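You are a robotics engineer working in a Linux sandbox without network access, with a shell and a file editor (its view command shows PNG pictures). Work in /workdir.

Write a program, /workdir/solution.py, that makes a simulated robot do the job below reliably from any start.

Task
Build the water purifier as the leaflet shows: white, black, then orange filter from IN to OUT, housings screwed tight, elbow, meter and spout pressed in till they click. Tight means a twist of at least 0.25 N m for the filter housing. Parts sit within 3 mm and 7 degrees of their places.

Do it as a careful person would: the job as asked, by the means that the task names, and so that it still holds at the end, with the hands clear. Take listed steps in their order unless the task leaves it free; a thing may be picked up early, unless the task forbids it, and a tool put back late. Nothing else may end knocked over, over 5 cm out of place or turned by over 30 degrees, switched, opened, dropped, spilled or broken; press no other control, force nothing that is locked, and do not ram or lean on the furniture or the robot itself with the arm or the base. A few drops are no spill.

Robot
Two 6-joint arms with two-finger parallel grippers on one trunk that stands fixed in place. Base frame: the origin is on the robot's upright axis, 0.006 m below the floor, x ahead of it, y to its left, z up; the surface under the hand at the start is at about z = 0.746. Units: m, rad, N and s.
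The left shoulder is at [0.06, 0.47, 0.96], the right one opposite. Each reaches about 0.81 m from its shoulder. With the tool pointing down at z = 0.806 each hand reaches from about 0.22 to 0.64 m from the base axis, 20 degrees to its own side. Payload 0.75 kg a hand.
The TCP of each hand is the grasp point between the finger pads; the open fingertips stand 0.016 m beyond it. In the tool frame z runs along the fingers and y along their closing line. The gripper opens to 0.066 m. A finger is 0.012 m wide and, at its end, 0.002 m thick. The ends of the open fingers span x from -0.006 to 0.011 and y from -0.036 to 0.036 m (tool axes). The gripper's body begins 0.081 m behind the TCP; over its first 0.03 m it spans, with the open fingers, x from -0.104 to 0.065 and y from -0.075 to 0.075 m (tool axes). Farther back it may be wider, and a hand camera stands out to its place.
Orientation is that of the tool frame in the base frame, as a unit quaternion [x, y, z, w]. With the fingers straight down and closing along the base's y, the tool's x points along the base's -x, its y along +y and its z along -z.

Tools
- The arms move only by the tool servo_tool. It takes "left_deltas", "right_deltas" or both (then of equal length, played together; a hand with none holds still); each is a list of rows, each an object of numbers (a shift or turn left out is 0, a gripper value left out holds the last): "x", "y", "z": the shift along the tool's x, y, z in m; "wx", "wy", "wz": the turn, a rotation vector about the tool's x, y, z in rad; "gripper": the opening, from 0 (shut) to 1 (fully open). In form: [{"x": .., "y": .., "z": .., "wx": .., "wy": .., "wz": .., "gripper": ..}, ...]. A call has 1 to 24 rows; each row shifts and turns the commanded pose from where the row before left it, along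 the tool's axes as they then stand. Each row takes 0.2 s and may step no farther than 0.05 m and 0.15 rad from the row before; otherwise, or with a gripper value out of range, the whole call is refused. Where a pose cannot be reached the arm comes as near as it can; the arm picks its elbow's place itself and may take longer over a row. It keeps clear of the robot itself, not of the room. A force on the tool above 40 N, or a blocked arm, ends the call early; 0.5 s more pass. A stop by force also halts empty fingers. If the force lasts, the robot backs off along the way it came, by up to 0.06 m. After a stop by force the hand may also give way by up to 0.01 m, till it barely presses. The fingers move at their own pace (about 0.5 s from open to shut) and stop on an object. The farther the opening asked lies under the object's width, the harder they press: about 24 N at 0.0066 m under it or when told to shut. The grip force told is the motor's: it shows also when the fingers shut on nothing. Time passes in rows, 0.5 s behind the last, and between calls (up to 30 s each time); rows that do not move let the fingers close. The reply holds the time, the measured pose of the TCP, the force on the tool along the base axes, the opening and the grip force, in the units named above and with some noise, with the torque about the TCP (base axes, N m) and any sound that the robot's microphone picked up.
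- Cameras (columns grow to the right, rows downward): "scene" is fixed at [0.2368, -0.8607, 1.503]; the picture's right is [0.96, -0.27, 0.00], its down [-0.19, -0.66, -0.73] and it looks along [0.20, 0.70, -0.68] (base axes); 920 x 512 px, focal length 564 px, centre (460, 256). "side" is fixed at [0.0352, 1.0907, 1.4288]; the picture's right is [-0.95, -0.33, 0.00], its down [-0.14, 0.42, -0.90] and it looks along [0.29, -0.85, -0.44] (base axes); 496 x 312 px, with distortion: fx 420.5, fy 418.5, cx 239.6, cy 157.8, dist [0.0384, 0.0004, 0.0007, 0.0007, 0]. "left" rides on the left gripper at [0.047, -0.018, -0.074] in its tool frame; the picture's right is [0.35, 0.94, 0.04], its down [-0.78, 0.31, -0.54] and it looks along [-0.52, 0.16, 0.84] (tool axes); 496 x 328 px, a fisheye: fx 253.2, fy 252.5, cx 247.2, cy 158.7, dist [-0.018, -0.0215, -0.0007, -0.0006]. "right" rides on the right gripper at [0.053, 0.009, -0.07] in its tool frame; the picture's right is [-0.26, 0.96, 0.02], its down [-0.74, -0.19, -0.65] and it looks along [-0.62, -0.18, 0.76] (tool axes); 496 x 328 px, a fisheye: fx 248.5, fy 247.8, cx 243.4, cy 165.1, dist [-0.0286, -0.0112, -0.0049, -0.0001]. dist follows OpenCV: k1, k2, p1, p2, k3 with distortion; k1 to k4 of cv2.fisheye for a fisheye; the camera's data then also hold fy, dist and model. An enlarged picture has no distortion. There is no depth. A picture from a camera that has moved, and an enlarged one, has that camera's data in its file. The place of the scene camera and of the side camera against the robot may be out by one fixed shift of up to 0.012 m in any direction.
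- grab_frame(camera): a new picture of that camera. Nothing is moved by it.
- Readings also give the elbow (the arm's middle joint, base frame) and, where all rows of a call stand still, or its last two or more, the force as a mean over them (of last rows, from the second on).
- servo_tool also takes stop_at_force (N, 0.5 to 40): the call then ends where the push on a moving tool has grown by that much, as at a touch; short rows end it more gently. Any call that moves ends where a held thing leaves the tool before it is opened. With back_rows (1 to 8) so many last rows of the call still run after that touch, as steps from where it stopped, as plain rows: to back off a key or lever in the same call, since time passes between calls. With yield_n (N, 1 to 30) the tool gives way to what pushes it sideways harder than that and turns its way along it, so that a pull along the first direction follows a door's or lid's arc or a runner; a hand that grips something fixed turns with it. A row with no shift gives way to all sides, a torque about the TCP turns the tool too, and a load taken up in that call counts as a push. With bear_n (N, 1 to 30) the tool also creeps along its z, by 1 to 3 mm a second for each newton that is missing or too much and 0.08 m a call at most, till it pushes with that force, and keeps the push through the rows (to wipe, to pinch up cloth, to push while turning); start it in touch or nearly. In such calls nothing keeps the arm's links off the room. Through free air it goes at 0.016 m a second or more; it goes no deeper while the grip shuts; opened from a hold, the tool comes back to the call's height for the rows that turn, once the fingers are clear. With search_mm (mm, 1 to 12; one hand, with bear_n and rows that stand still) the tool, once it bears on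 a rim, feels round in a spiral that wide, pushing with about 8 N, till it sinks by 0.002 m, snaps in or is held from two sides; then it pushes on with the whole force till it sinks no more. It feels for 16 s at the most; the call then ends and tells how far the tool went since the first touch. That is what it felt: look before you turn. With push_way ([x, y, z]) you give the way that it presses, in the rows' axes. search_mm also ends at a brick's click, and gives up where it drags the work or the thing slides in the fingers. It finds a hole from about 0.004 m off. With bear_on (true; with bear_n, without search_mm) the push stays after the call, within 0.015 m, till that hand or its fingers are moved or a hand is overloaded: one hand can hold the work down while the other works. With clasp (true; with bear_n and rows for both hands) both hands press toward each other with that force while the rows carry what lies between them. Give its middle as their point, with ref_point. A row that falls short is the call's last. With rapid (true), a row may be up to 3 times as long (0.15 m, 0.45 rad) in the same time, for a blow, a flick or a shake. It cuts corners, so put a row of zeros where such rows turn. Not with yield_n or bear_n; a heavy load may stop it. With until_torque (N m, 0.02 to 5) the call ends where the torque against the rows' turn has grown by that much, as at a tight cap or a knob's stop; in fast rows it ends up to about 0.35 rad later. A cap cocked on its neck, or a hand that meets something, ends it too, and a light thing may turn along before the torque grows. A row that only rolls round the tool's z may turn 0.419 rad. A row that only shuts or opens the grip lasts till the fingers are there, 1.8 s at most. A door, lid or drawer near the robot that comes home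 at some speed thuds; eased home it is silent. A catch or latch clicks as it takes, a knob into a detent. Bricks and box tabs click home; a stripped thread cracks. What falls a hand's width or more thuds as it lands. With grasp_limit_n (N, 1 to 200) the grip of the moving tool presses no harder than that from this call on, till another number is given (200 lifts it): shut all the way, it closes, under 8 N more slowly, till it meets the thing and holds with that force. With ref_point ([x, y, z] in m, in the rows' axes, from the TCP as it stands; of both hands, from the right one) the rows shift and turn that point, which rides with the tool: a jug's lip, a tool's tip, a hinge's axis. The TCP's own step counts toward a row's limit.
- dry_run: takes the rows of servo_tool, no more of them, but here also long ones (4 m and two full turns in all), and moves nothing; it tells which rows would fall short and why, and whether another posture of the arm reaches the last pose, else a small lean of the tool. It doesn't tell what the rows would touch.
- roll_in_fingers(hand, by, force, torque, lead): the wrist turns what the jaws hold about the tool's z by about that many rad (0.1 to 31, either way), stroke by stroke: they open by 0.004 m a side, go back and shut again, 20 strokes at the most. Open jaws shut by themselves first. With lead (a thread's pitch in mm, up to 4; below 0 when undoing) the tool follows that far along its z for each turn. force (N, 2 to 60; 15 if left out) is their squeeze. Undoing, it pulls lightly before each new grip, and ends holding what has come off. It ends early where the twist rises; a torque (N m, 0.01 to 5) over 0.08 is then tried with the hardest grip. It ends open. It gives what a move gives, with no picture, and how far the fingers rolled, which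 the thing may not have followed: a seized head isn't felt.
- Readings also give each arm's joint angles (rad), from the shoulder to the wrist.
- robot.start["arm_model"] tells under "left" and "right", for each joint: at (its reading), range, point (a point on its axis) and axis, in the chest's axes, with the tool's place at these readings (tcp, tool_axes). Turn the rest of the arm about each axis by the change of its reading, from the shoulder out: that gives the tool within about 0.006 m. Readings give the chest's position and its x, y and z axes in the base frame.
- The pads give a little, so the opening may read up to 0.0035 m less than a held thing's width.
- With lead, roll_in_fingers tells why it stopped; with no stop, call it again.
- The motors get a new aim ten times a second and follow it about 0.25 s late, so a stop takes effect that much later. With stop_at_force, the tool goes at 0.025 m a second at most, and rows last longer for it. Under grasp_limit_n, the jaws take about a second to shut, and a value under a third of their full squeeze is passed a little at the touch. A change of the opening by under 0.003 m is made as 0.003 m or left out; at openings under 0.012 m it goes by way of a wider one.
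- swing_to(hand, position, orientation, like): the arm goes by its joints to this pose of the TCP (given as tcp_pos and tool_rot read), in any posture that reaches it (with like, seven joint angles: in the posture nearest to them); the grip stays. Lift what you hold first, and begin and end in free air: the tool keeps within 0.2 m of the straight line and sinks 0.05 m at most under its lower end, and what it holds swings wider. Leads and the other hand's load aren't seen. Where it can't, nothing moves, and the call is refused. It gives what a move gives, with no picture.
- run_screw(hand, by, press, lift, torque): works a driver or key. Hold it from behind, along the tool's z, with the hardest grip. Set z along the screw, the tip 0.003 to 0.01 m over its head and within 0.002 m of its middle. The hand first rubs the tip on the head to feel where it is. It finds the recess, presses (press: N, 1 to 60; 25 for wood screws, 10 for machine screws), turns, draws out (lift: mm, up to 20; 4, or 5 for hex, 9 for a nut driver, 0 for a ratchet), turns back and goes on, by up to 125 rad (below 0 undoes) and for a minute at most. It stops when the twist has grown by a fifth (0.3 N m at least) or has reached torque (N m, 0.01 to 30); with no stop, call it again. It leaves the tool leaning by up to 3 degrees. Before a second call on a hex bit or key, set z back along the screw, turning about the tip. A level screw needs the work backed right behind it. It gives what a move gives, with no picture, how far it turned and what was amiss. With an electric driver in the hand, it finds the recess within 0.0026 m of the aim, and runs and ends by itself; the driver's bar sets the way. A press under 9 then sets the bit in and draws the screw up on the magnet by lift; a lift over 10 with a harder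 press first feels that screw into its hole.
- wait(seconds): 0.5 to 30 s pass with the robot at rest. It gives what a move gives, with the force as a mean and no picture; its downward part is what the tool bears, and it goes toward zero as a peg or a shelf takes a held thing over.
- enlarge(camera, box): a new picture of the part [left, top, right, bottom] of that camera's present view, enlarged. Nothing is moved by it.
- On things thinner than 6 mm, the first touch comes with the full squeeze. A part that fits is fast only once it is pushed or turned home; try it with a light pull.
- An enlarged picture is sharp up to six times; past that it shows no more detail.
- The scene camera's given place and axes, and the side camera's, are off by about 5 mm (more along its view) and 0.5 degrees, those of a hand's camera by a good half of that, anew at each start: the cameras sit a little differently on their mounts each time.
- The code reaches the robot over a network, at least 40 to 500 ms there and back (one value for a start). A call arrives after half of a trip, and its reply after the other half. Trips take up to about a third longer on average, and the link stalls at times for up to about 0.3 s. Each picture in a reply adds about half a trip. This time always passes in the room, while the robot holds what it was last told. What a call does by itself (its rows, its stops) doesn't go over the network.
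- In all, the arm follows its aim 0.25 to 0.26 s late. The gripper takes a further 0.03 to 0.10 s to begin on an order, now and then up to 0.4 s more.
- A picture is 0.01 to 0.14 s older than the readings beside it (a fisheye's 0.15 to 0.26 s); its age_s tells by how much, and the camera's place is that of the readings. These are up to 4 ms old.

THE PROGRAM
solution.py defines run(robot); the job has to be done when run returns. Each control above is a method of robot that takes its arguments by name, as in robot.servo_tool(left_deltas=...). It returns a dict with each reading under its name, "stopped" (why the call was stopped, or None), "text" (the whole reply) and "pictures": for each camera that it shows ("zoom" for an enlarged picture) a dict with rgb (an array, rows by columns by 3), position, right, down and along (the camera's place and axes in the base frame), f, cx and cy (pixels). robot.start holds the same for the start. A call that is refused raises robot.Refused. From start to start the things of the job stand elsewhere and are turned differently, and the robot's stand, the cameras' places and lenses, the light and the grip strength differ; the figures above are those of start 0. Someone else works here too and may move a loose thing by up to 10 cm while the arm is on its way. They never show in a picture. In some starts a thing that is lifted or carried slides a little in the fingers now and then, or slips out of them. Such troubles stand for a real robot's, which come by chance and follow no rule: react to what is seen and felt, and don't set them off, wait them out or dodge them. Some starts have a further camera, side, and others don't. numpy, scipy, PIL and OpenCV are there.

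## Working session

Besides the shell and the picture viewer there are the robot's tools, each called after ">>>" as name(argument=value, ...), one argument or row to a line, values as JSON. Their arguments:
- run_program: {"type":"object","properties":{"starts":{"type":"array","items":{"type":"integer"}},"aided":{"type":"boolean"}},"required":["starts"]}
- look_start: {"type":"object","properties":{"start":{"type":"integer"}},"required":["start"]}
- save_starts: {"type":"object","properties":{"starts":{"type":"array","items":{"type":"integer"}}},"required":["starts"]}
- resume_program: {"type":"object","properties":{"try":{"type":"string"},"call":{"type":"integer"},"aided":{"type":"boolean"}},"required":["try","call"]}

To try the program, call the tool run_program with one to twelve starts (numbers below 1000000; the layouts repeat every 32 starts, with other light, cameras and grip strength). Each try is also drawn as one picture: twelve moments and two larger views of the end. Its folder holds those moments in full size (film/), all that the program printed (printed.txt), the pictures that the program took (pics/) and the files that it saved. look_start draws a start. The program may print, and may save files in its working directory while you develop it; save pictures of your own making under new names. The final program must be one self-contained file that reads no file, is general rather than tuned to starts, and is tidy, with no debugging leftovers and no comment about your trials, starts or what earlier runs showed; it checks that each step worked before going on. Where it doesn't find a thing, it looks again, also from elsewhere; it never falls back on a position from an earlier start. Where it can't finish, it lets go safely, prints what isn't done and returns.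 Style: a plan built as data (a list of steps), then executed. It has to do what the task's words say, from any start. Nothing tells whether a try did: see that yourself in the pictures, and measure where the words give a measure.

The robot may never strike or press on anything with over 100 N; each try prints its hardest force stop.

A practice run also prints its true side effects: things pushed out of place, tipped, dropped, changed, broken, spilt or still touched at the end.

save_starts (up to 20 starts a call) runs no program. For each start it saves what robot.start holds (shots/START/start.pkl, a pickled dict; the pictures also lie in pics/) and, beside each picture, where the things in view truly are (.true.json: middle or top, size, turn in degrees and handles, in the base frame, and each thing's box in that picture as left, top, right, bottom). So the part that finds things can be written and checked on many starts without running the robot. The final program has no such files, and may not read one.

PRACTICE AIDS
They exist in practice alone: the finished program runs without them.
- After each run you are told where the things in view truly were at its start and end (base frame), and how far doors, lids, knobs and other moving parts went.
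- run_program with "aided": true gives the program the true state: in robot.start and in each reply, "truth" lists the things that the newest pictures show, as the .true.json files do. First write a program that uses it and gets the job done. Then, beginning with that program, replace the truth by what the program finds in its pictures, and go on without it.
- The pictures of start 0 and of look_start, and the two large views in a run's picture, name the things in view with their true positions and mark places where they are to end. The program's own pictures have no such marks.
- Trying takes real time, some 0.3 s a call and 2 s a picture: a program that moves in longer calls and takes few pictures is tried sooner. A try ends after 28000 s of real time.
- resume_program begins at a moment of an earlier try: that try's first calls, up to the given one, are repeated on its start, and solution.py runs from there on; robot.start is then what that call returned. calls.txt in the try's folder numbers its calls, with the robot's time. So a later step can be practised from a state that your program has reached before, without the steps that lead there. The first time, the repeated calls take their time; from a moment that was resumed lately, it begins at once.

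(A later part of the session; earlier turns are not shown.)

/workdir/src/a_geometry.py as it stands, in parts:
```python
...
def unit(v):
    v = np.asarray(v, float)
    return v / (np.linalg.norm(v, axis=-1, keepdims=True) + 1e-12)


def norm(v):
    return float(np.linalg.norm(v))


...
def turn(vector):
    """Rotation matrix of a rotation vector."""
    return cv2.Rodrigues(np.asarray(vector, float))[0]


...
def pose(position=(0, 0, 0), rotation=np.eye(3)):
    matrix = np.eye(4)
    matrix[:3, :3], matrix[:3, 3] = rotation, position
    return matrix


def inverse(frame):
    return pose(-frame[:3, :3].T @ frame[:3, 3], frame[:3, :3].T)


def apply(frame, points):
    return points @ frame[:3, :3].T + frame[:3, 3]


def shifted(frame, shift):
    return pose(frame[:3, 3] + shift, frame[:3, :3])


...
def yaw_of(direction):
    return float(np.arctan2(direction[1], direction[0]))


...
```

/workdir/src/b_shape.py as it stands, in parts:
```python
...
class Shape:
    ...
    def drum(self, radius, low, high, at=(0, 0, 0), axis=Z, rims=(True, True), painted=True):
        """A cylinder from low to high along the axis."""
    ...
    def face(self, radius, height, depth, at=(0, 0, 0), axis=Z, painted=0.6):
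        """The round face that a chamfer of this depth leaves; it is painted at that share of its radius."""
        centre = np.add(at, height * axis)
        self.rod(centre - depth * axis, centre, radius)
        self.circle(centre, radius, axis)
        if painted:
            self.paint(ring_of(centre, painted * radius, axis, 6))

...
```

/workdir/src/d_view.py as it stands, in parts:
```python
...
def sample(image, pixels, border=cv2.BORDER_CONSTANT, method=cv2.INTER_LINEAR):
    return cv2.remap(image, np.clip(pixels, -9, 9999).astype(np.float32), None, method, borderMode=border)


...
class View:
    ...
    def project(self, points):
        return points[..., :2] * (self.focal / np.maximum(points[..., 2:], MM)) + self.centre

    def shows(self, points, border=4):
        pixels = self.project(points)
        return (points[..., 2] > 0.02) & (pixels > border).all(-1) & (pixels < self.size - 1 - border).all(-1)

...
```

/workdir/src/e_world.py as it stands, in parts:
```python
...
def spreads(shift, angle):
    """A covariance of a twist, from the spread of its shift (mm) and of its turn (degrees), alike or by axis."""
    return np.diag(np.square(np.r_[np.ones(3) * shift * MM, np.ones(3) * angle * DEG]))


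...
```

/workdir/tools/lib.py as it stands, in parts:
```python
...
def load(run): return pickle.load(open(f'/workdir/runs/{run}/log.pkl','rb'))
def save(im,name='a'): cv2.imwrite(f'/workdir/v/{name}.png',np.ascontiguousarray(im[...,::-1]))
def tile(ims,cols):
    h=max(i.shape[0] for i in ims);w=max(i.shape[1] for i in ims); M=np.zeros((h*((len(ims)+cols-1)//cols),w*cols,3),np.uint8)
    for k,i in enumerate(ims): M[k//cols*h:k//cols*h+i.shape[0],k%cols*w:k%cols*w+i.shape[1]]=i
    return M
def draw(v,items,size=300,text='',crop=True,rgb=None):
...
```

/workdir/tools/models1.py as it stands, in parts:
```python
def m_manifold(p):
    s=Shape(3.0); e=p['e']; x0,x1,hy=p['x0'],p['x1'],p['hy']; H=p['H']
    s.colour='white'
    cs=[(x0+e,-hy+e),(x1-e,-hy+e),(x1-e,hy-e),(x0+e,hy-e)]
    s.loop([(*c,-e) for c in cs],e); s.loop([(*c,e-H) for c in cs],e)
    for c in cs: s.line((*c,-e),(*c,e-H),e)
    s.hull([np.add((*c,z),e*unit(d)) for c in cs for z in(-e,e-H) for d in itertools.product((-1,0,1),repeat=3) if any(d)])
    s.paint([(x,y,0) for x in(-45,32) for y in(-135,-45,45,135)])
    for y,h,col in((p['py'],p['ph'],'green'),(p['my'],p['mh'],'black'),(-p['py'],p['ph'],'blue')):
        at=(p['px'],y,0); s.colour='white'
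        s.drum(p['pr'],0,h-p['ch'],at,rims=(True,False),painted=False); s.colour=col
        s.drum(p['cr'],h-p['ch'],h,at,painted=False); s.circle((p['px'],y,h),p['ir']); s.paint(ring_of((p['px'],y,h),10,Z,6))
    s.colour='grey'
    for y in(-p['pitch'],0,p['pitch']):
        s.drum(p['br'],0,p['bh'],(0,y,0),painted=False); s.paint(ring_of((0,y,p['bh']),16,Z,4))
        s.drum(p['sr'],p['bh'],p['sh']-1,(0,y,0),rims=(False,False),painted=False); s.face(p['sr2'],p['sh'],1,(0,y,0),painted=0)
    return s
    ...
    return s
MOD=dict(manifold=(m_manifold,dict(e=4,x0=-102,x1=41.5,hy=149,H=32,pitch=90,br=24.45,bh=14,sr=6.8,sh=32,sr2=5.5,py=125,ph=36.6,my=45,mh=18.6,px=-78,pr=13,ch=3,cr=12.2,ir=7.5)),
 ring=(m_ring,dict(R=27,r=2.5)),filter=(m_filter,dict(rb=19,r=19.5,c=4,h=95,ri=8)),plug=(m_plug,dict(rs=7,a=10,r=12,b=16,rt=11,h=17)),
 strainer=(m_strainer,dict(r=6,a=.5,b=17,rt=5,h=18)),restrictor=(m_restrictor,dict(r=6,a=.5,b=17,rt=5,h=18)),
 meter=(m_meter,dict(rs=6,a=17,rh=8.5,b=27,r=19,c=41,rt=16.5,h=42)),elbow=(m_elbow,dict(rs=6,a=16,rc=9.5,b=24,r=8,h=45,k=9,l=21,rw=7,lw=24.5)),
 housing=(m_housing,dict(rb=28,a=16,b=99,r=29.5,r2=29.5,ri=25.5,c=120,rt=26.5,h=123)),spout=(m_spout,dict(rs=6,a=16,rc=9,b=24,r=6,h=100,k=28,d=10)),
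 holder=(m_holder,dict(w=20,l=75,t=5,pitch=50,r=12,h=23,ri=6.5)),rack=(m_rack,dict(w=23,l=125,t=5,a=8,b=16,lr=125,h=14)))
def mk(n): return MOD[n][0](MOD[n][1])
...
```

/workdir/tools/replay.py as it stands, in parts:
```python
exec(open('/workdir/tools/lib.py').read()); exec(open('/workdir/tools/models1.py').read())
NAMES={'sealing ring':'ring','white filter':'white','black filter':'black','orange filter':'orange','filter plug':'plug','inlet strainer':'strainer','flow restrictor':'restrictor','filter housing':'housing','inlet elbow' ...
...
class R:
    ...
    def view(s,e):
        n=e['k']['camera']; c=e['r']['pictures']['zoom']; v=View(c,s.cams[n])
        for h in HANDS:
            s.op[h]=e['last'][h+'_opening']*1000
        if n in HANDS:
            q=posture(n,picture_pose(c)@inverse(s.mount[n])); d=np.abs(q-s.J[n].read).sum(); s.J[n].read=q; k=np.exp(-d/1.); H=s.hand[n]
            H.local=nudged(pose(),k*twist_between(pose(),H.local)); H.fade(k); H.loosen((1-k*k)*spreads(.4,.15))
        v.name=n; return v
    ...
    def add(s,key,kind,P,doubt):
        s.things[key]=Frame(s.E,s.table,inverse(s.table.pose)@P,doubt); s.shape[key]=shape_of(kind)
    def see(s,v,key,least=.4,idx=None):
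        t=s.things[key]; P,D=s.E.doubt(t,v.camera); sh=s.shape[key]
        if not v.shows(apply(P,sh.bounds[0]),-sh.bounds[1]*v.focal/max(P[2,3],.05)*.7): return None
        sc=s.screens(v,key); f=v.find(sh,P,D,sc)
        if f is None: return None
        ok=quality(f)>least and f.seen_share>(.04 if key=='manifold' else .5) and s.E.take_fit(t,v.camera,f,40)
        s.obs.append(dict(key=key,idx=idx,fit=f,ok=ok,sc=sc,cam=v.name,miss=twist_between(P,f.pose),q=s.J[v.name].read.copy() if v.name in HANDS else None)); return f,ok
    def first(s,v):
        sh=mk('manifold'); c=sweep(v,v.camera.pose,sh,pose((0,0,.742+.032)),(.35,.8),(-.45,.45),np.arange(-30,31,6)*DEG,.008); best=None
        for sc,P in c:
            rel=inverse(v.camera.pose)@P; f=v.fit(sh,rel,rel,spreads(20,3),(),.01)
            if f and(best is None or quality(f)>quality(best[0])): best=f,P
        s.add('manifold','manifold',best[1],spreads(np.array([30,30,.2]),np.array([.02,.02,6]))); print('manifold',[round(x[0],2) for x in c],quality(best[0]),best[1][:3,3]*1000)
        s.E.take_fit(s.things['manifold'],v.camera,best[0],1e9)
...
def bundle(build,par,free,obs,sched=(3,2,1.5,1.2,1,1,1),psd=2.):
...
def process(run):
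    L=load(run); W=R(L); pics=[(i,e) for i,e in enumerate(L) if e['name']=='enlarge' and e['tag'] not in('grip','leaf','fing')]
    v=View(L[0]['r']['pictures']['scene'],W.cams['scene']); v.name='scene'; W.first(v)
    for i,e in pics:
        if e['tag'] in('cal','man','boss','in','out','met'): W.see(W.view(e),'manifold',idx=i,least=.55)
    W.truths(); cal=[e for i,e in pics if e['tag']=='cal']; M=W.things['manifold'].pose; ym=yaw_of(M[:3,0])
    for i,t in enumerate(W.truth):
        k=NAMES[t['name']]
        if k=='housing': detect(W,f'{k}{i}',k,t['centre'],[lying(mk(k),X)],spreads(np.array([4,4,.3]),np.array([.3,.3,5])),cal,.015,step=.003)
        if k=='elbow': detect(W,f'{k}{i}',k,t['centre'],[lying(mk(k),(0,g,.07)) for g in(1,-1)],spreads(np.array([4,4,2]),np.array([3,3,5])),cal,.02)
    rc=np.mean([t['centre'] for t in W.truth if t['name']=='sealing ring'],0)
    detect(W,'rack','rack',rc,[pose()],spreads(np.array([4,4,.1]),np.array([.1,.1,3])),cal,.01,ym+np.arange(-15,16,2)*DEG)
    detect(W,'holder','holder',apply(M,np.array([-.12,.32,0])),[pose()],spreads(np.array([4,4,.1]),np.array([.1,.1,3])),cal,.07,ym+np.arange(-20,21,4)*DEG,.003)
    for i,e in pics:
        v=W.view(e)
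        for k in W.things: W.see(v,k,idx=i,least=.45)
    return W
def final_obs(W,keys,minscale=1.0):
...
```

View /workdir/v/a.png

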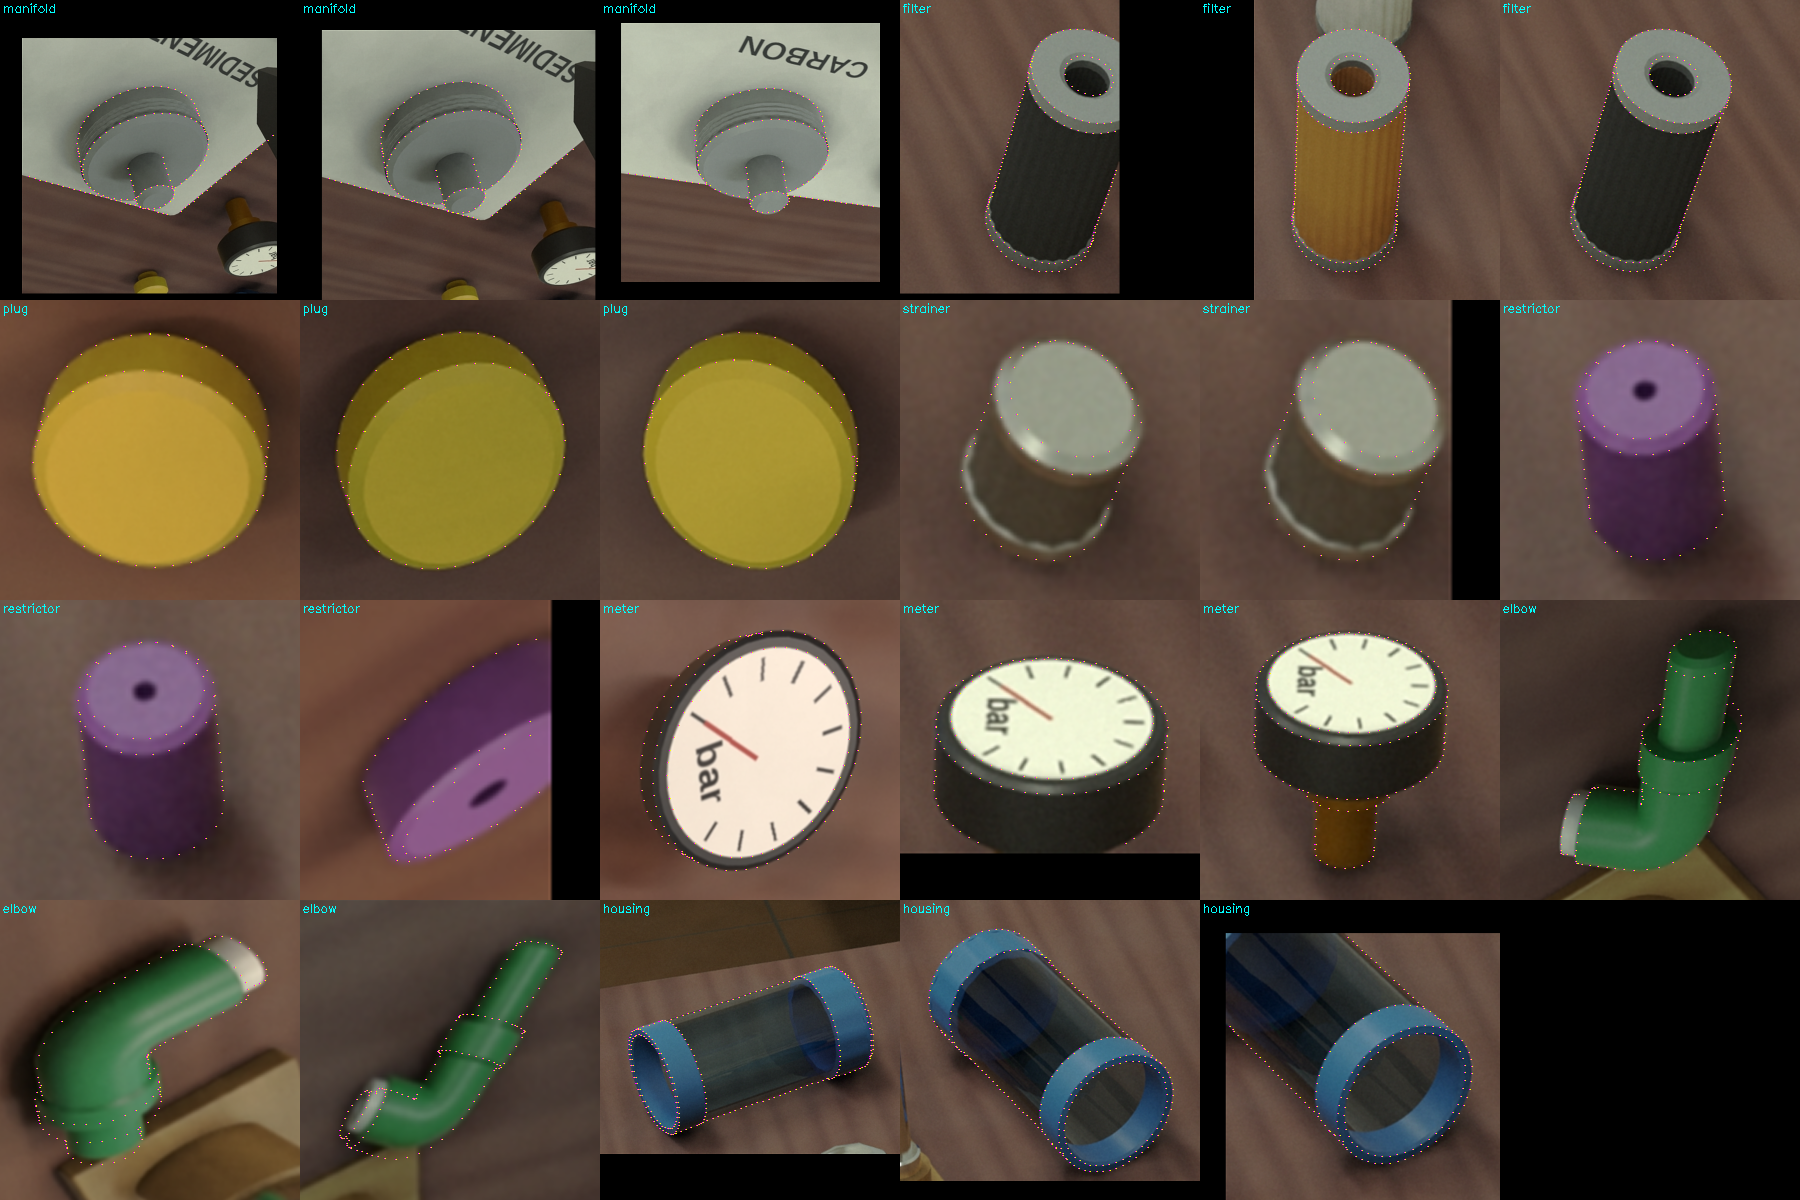

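```bash
cd /workdir; python3 - <<'E'
p='tools/models1.py'; s=open(p).read()
s=s.replace("s.drum(p['sr'],p['bh'],p['sh']-1,(0,y,0),rims=(False,False),painted=False); s.face(p['sr2'],p['sh'],1,(0,y,0),painted=0)","s.drum(p['sr'],p['bh'],p['sh'],(0,y,0),rims=(False,True),painted=False)")
s=s.replace("e=4,x0=-102,x1=41.5,hy=149,H=32,pitch=90,br=24.45,bh=14,sr=6.8,sh=32,sr2=5.5,py=125,ph=36.6,my=45,mh=18.6,px=-78,pr=13,ch=3,cr=12.2,ir=7.5","e=6,x0=-102,x1=42,hy=149.5,H=31,pitch=90,br=24.5,bh=14,sr=7,sh=32,py=125,ph=38,my=45,mh=20,px=-78,pr=13,ch=4,cr=12,ir=7.5")
s=s.replace("R=27,r=2.5","R=27.3,r=2.6").replace("c=4,h=95,ri=8)","c=6,h=95,ri=8.6)").replace("rs=7,a=10,r=12","rs=7.2,a=8.5,r=12").replace("r=6,a=.5,b=17,rt=5,","r=6.1,a=1,b=17,rt=5.2,")
s=s.replace("rh=8.5,b=27,r=19,c=41,rt=16.5,h=42","rh=9.3,b=27.2,r=19,c=40.3,rt=16.5,h=41.7").replace("rb=28,a=16,b=99,r=29.5,r2=29.5,ri=25.5,c=120,rt=26.5","rb=28.5,a=16,b=100,r=29.4,r2=29.3,ri=26.4,c=120,rt=26.3")
open(p,'w').write(s)
E
cat >> tools/replay.py <<'E'
def rect(v,P,w,h,k):
    # plane = P's x (right), y (up), mm
    u,t=np.meshgrid(np.arange(w[0],w[1],1/k),np.arange(h[1],h[0],-1/k)); pts=apply(inverse(v.camera.pose)@P,np.stack([u,t,0*u],-1)*MM)
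    im=sample(v.image,v.project(pts)).clip(0,255).astype(np.uint8); g=20 if k>1.5 else 50
    for a in range(-1000,1000,g):
        x=int((a-w[0])*k); y=int((h[1]-a)*k)
        if 0<=x<im.shape[1]: im[::6,x]=(0,255,255); cv2.putText(im,str(a),(x,10),0,.3,(255,255,0),1)
        if 0<=y<im.shape[0]: im[y,::6]=(0,255,255); cv2.putText(im,str(a),(0,y),0,.3,(255,255,0),1)
    return im
E
cat > /tmp/s.py <<'E'
exec(open('/workdir/tools/replay.py').read())
ims=[]
for run,ids in(('005_start0',(50,59,61,58)),('005_start7',(58,47,39,57))):
    W=process(run); M=W.things['manifold'].pose; T=pose((*M[:2,3],W.table.pose[2,3]),M[:3,:3]@turn(-Z*np.pi/2)); print(M[:3,3],yaw_of(M[:3,0])/DEG)
    for i in ids[:3]:
        for dz in(0.005,): ims.append(rect(W.view(W.L[i]),shifted(T,(0,0,dz)),(-440,-140),(-240,-40),2))
save(tile(ims,3))
E
python3 /tmp/s.py 2>&1 | grep -v '^housing1\|^manifold \['
```

```text
elbow14 0.39 [338.88 279.7  755.59] -120
rack 0.33 [ 338.67 -113.67  744.44] 7
holder 0.32 [413.98 189.57 744.44] 6
[ 0.54 -0.14  0.78] 1.6734120284751235
elbow14 0.43 [361.97 134.7  754.92] 170
rack 0.39 [332.33 -93.67 743.77] -0
holder 0.40 [327.72 248.06 743.77] 5
[ 0.49 -0.05  0.77] 0.7375829583350935
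```

View /workdir/v/a.png

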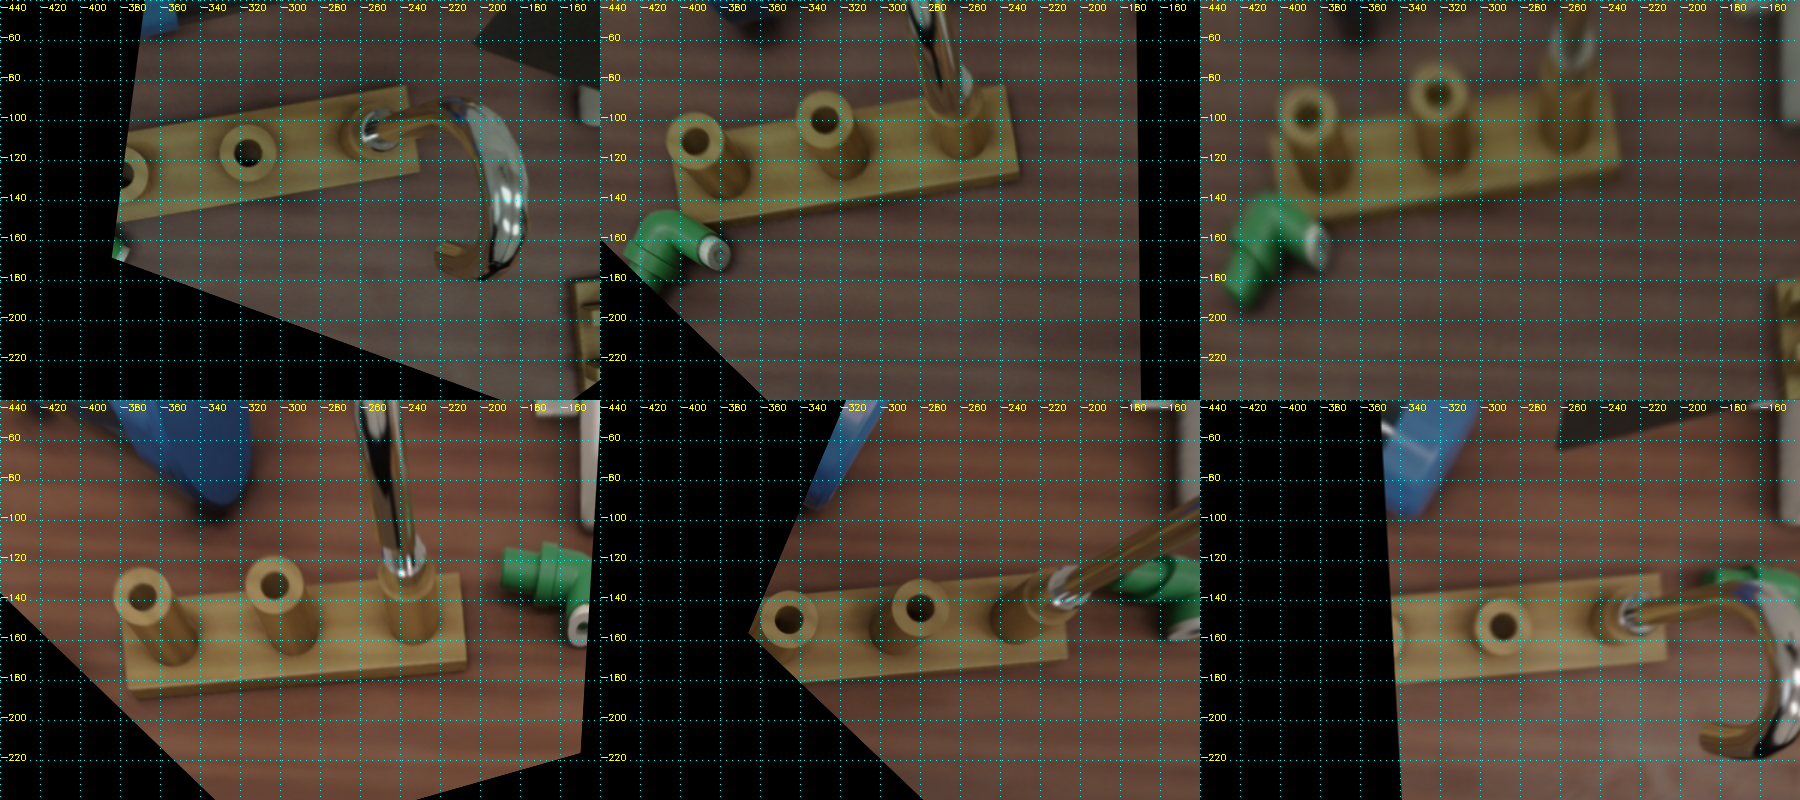

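```bash
cd /workdir; python3 - <<'E'
p='tools/models1.py'; s=open(p).read()
s=s.replace("w=20,l=75,t=5,pitch=50,r=12,h=23,ri=6.5","w=22,l=85,t=4,pitch=60,r=13,h=25,ri=6.5")
open(p,'w').write(s)
E
cat > /tmp/s.py <<'E'
exec(open('/workdir/tools/replay.py').read())
ims=[]; Ws=[]
for run in('005_start0','005_start7'):
    W=process(run); Ws.append(W); H=W.things['holder'].pose; T=H@pose((0,-.06,0),np.c_[-X,Z,Y])
    c=[]
    for i,e in enumerate(W.L):
        if e['name']=='enlarge':
            v=W.view(e); inv=inverse(v.camera.pose); p=apply(inv@T,np.array([[0,0,0],[0.06,.13,0]]))
            if v.shows(p).all(): c.append((abs((inv@T)[:3,2]@unit(p[0]))*v.focal/norm(p[0]),i))
    c.sort(reverse=True)
    for _,i in c[:3]: ims.append(rect(W.view(W.L[i]),T,(-30,100),(-10,170),2.2))
    T=W.things['rack'].pose@pose((0,0,0),turn(-Z*np.pi/2)); c=[]
    for i,e in enumerate(W.L):
        if e['name']=='enlarge':
            v=W.view(e); inv=inverse(v.camera.pose); p=apply(inv@T,np.array([[0.14,0,0],[-.14,0,0]]))
            if v.shows(p).all(): c.append((abs((inv@T)[:3,2]@unit(p[0]))**4*v.focal/norm(p[0]),i))
    c.sort(reverse=True)
    ims.append(np.vstack([rect(W.view(W.L[c[0][1]]),shifted(T,(0,0,dz)),(-150,150),(-45,45),2.2) for dz in(.004,.014)]))
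obs=sum([final_obs(W,['holder'],.8) for W in Ws],[]); p=bundle(*MOD['holder'],'w l t pitch r h ri'.split(),obs)
save(np.vstack([np.hstack(ims[:4]),np.hstack(ims[4:])]))
E
python3 /tmp/s.py 2>&1 | grep -v '^housing1\|^manifold \['
```

```text
elbow14 0.39 [338.88 279.7  755.59] -120
rack 0.33 [ 338.67 -113.67  744.44] 7
holder 0.36 [416.98 180.57 744.44] 14
elbow14 0.43 [361.97 134.7  754.92] 170
rack 0.39 [332.33 -93.67 743.77] -0
holder 0.40 [330.72 239.06 743.77] 5
n 11 rms 0.21 q 0.86 w=21.97(0.02), l=85.07(0.06), t=4.81(0.08), pitch=60.11(0.04), r=12.98(0.02), h=23.18(0.09), ri=6.41(0.03)
```

View /workdir/v/a.png

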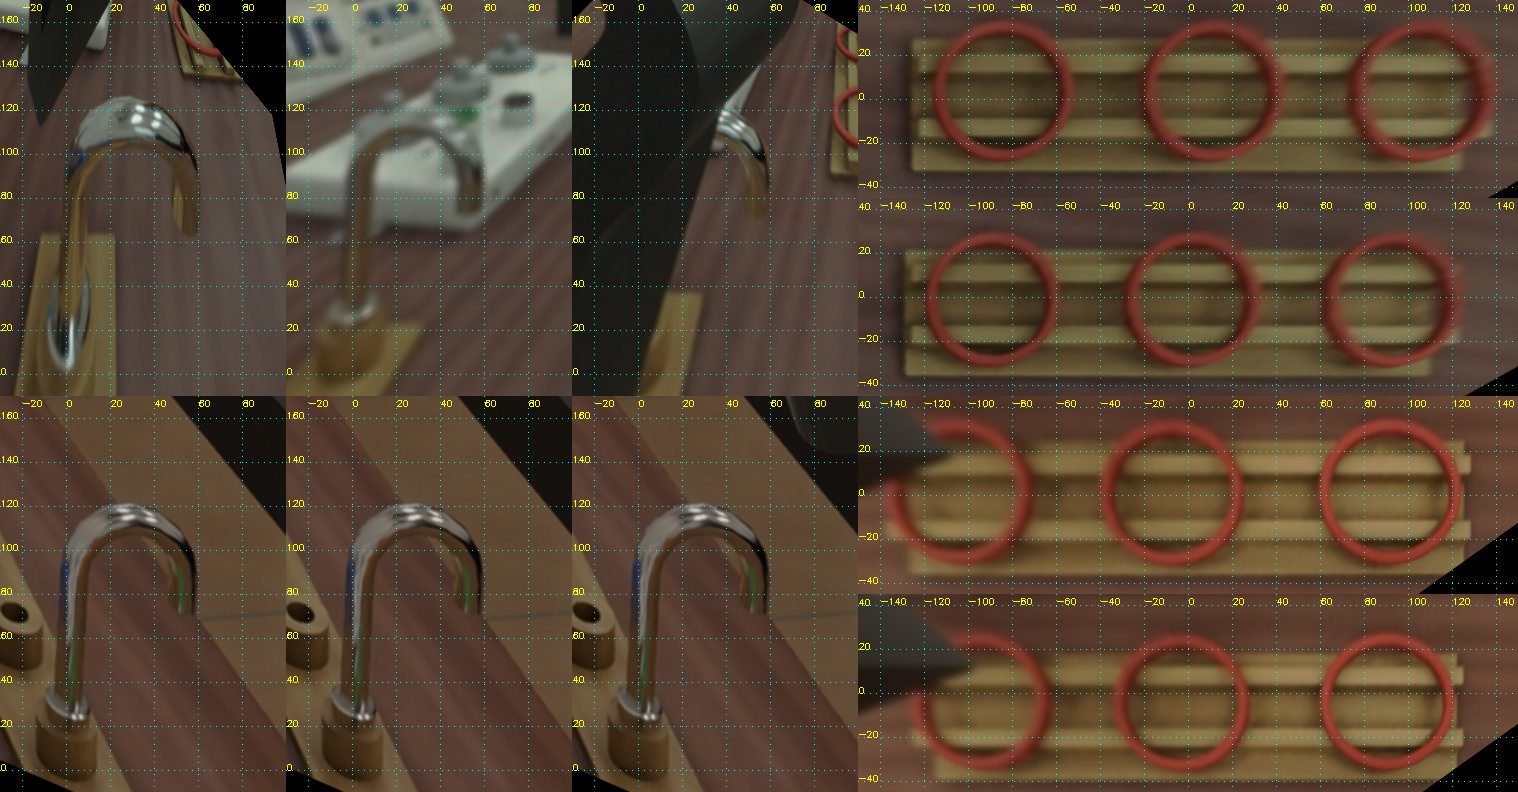

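```bash
cd /workdir; python3 - <<'E'
p='tools/models1.py'; s=open(p).read()
s=s.replace("t=4,pitch=60,r=13,h=25,ri=6.5","t=5,pitch=60,r=13,h=23,ri=6.5").replace("rs=6,a=16,rc=9,b=24,r=6,h=100,k=28,d=10","rs=6,a=16,rc=9.5,b=23,r=6,h=83,k=25,d=15").replace("w=23,l=125,t=5,a=8,b=16,lr=125","w=30,l=125,t=4,a=10,b=18,lr=125")
open(p,'w').write(s)
p='tools/replay.py'; s=open(p).read()
s=s.replace("""    for i,e in pics:
        v=W.view(e)
        for k in W.things: W.see(v,k,idx=i,least=.45)""","""    for i,e in pics:
        if e['tag']=='cal': W.see(W.view(e),'holder',idx=i,least=.45)
    W.add('spout','spout',W.things['holder'].pose@pose((0,-.06,.007),turn(Z*np.pi)@turn(Y*2*DEG)),spreads(np.array([.7,.7,.1]),np.array([2,2,5])))
    for i,e in pics:
        v=W.view(e)
        for k in W.things: W.see(v,k,idx=i,least=.45)""").replace("not in('grip','leaf','fing')","not in('leaf','fing')")
open(p,'w').write(s)
E
cat > /tmp/s.py <<'E'
exec(open('/workdir/tools/replay.py').read())
Ws=[process(r) for r in('005_start0','005_start7','004_start0','004_start7')]
ims=[]
for n,keys,free in(('elbow',['elbow'],'rs a rc b r h k l rw lw'),('spout',['spout'],'rc b r h k d'),('rack',['rack'],'w l t a b lr h'),('manifold',['manifold'],'e x0 x1 hy H br bh sr sh py ph my mh px pr ch cr ir')):
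    obs=sum([final_obs(W,keys,1) for W in Ws],[]); obs.sort(key=lambda o:-o['scale']); obs=obs[:60 if n=='manifold' else 30]
    if n=='elbow':
        for o in obs: o['info']=o['info']*.02
    print(n,end=' '); p=bundle(MOD[n][0],MOD[n][1],free.split(),obs)
    ims+=[draw(o['v'],[(MOD[n][0](p),o['rel'],o['sc'])],300,n) for o in obs[:6] if n!='manifold']
for W in Ws: print(W.things['elbow14'].local,W.table.pose[2,3])
save(tile(ims,6))
E
python3 /tmp/s.py 2>&1 | grep -v '^housing1\|^manifold \['
```

```text
elbow14 0.39 [338.88 279.7  755.59] -120
rack 0.37 [344.67 -99.67 744.44] 7
holder 0.37 [416.98 180.57 744.44] 10
elbow14 0.43 [361.97 134.7  754.92] 170
rack 0.44 [324.33 -77.67 743.77] -0
holder 0.42 [330.72 239.06 743.77] 5
elbow14 0.39 [336.88 281.7  756.1 ] -120
rack 0.31 [340.67 -89.67 744.95] 7
holder 0.39 [417.23 179.13 744.95] 10
elbow14 0.40 [359.97 134.7  753.58] 170
rack 0.40 [322.33 -77.67 742.42] -0
holder 0.34 [329.22 238.9  742.42] 5
elbow n 15 rms 0.31 q 0.64 rs=6.08(0.03), a=16.44(0.13), rc=9.43(0.04), b=24.69(0.16), r=8.36(0.03), h=44.82(0.17), k=8.49(0.24), l=20.34(0.07), rw=6.92(0.08), lw=24.37(0.08)
spout n 15 rms 0.31 q 0.70 rc=9.48(0.04), b=23.16(0.12), r=5.87(0.02), h=83.28(0.12), k=24.86(0.03), d=15.03(0.13)
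rack n 10 rms 0.24 q 0.77 w=29.86(0.03), l=123.71(0.35), t=4.60(0.17), a=10.32(0.02), b=17.77(0.02), lr=126.00(1.19), h=13.32(0.16)
manifold n 60 rms 0.22 q 0.82 e=6.38(0.04), x0=-102.47(0.02), x1=42.51(0.02), hy=149.96(0.02), H=30.14(0.04), br=24.45(0.01), bh=13.92(0.01), sr=6.97(0.01), sh=31.95(0.02), py=124.94(0.02), ph=37.96(0.02), my=45.02(0.02), mh=19.95(0.02), px=-77.96(0.01), pr=13.04(0.01), ch=3.93(0.02), cr=11.98(0.01), ir=8.23(0.01)
[[-0.5   0.01  0.86  0.34]
 [-0.86  0.13 -0.5   0.28]
 [-0.11 -0.99 -0.06  0.01]
 [ 0.    0.    0.    1.  ]] 0.7468528535622001
[[-1.   -0.   -0.04  0.36]
 [ 0.04  0.01 -1.    0.14]
 [ 0.   -1.   -0.01  0.01]
 [ 0.    0.    0.    1.  ]] 0.7430374011940771
[[-0.53  0.18  0.83  0.34]
 [-0.84  0.05 -0.54  0.28]
 [-0.13 -0.98  0.13  0.01]
 [ 0.    0.    0.    1.  ]] 0.74637438324062
[[-1.   -0.   -0.03  0.35]
 [ 0.03  0.14 -0.99  0.14]
 [ 0.01 -0.99 -0.14  0.02]
 [ 0.    0.    0.    1.  ]] 0.7436720216644662
```

View /workdir/v/a.png

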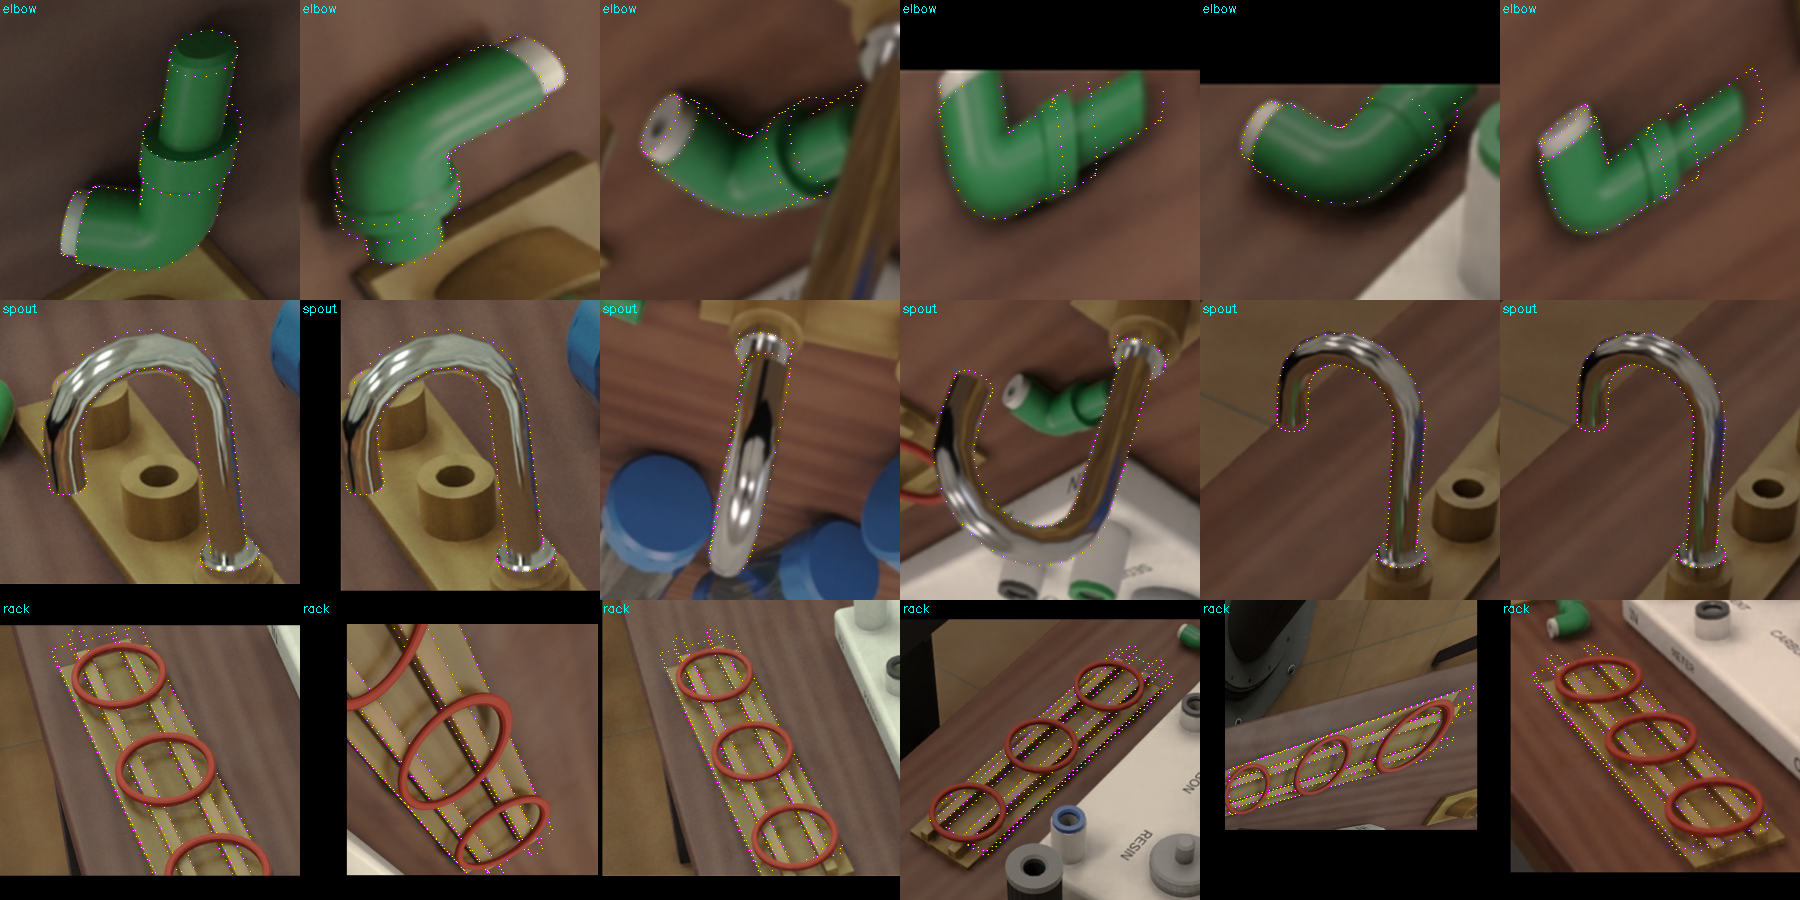

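```bash
cd /workdir; python3 - <<'E'
p='tools/models1.py'; s=open(p).read()
s=s.replace("rc=9.5,b=24,r=8,h=45,k=9,l=21,rw=7,lw=24.5","rc=9.5,b=23,r=8.3,h=40,k=8,l=20.5,rw=7,lw=24.5").replace("rc=9.5,b=23,r=6,h=83,k=25,d=15","rc=9.5,b=23,r=5.9,h=83.2,k=24.9,d=15")
s=s.replace("e=6,x0=-102,x1=42,hy=149.5,H=31","e=6.3,x0=-102.5,x1=42.5,hy=150,H=30").replace("cr=12,ir=7.5","cr=12,ir=8.2")
open(p,'w').write(s)
E
sed -i 's/.742+.032/.742+.030/' tools/replay.py
cat > /tmp/s.py <<'E'
exec(open('/workdir/tools/replay.py').read())
Ws=[process(r) for r in('005_start0','005_start7','004_start0','004_start7')]
ims=[]
for n,keys,free in(('elbow',['elbow'],'rs a rc b r h k l rw lw'),):
    obs=sum([final_obs(W,keys,1) for W in Ws],[]); obs.sort(key=lambda o:-o['scale']); obs=obs[:30]
    for o in obs: o['info']=o['info']*.1
    print(n,end=' '); p=bundle(MOD[n][0],MOD[n][1],free.split(),obs)
    ims+=[draw(o['v'],[(MOD[n][0](p),o['rel'],o['sc'])],300,n) for o in obs[:6] if n!='manifold']
for W in Ws: print(W.things['elbow14'].local[2]*[1,1,1,1000],W.table.pose[2,3])
for k in(0,3,7,9,12,14):
    c=pickle.load(open(f'shots/{k}/start.pkl','rb'))['pictures']['scene']['rgb']; ims.append(cv2.resize(c,(600,334),interpolation=cv2.INTER_AREA))
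save(np.vstack([tile(ims[:6],6),tile(ims[6:],3)]))
E
python3 /tmp/s.py 2>&1 | grep -v '^housing1\|^manifold \[\|^rack\|^holder'
```

```text
elbow14 0.40 [340.89 274.54 757.33] -120
elbow14 0.47 [353.5  134.09 755.7 ] 180
elbow14 0.39 [338.89 278.54 758.3 ] -120
elbow14 0.46 [353.5  134.09 754.98] 180
elbow n 21 rms 0.30 q 0.78 rs=6.11(0.02), a=16.76(0.06), rc=9.44(0.02), b=23.80(0.06), r=8.47(0.02), h=40.70(0.06), k=8.41(0.15), l=20.30(0.05), rw=7.02(0.04), lw=24.35(0.05)
[-0.01 -1.    0.07  7.76] 0.7472376031852275
[-0.01 -1.    0.07 10.71] 0.7431118302696366
[-0.17 -0.98  0.09  7.12] 0.7468053758507588
[ 0.02 -1.   -0.08 11.57] 0.7441967533537539
```

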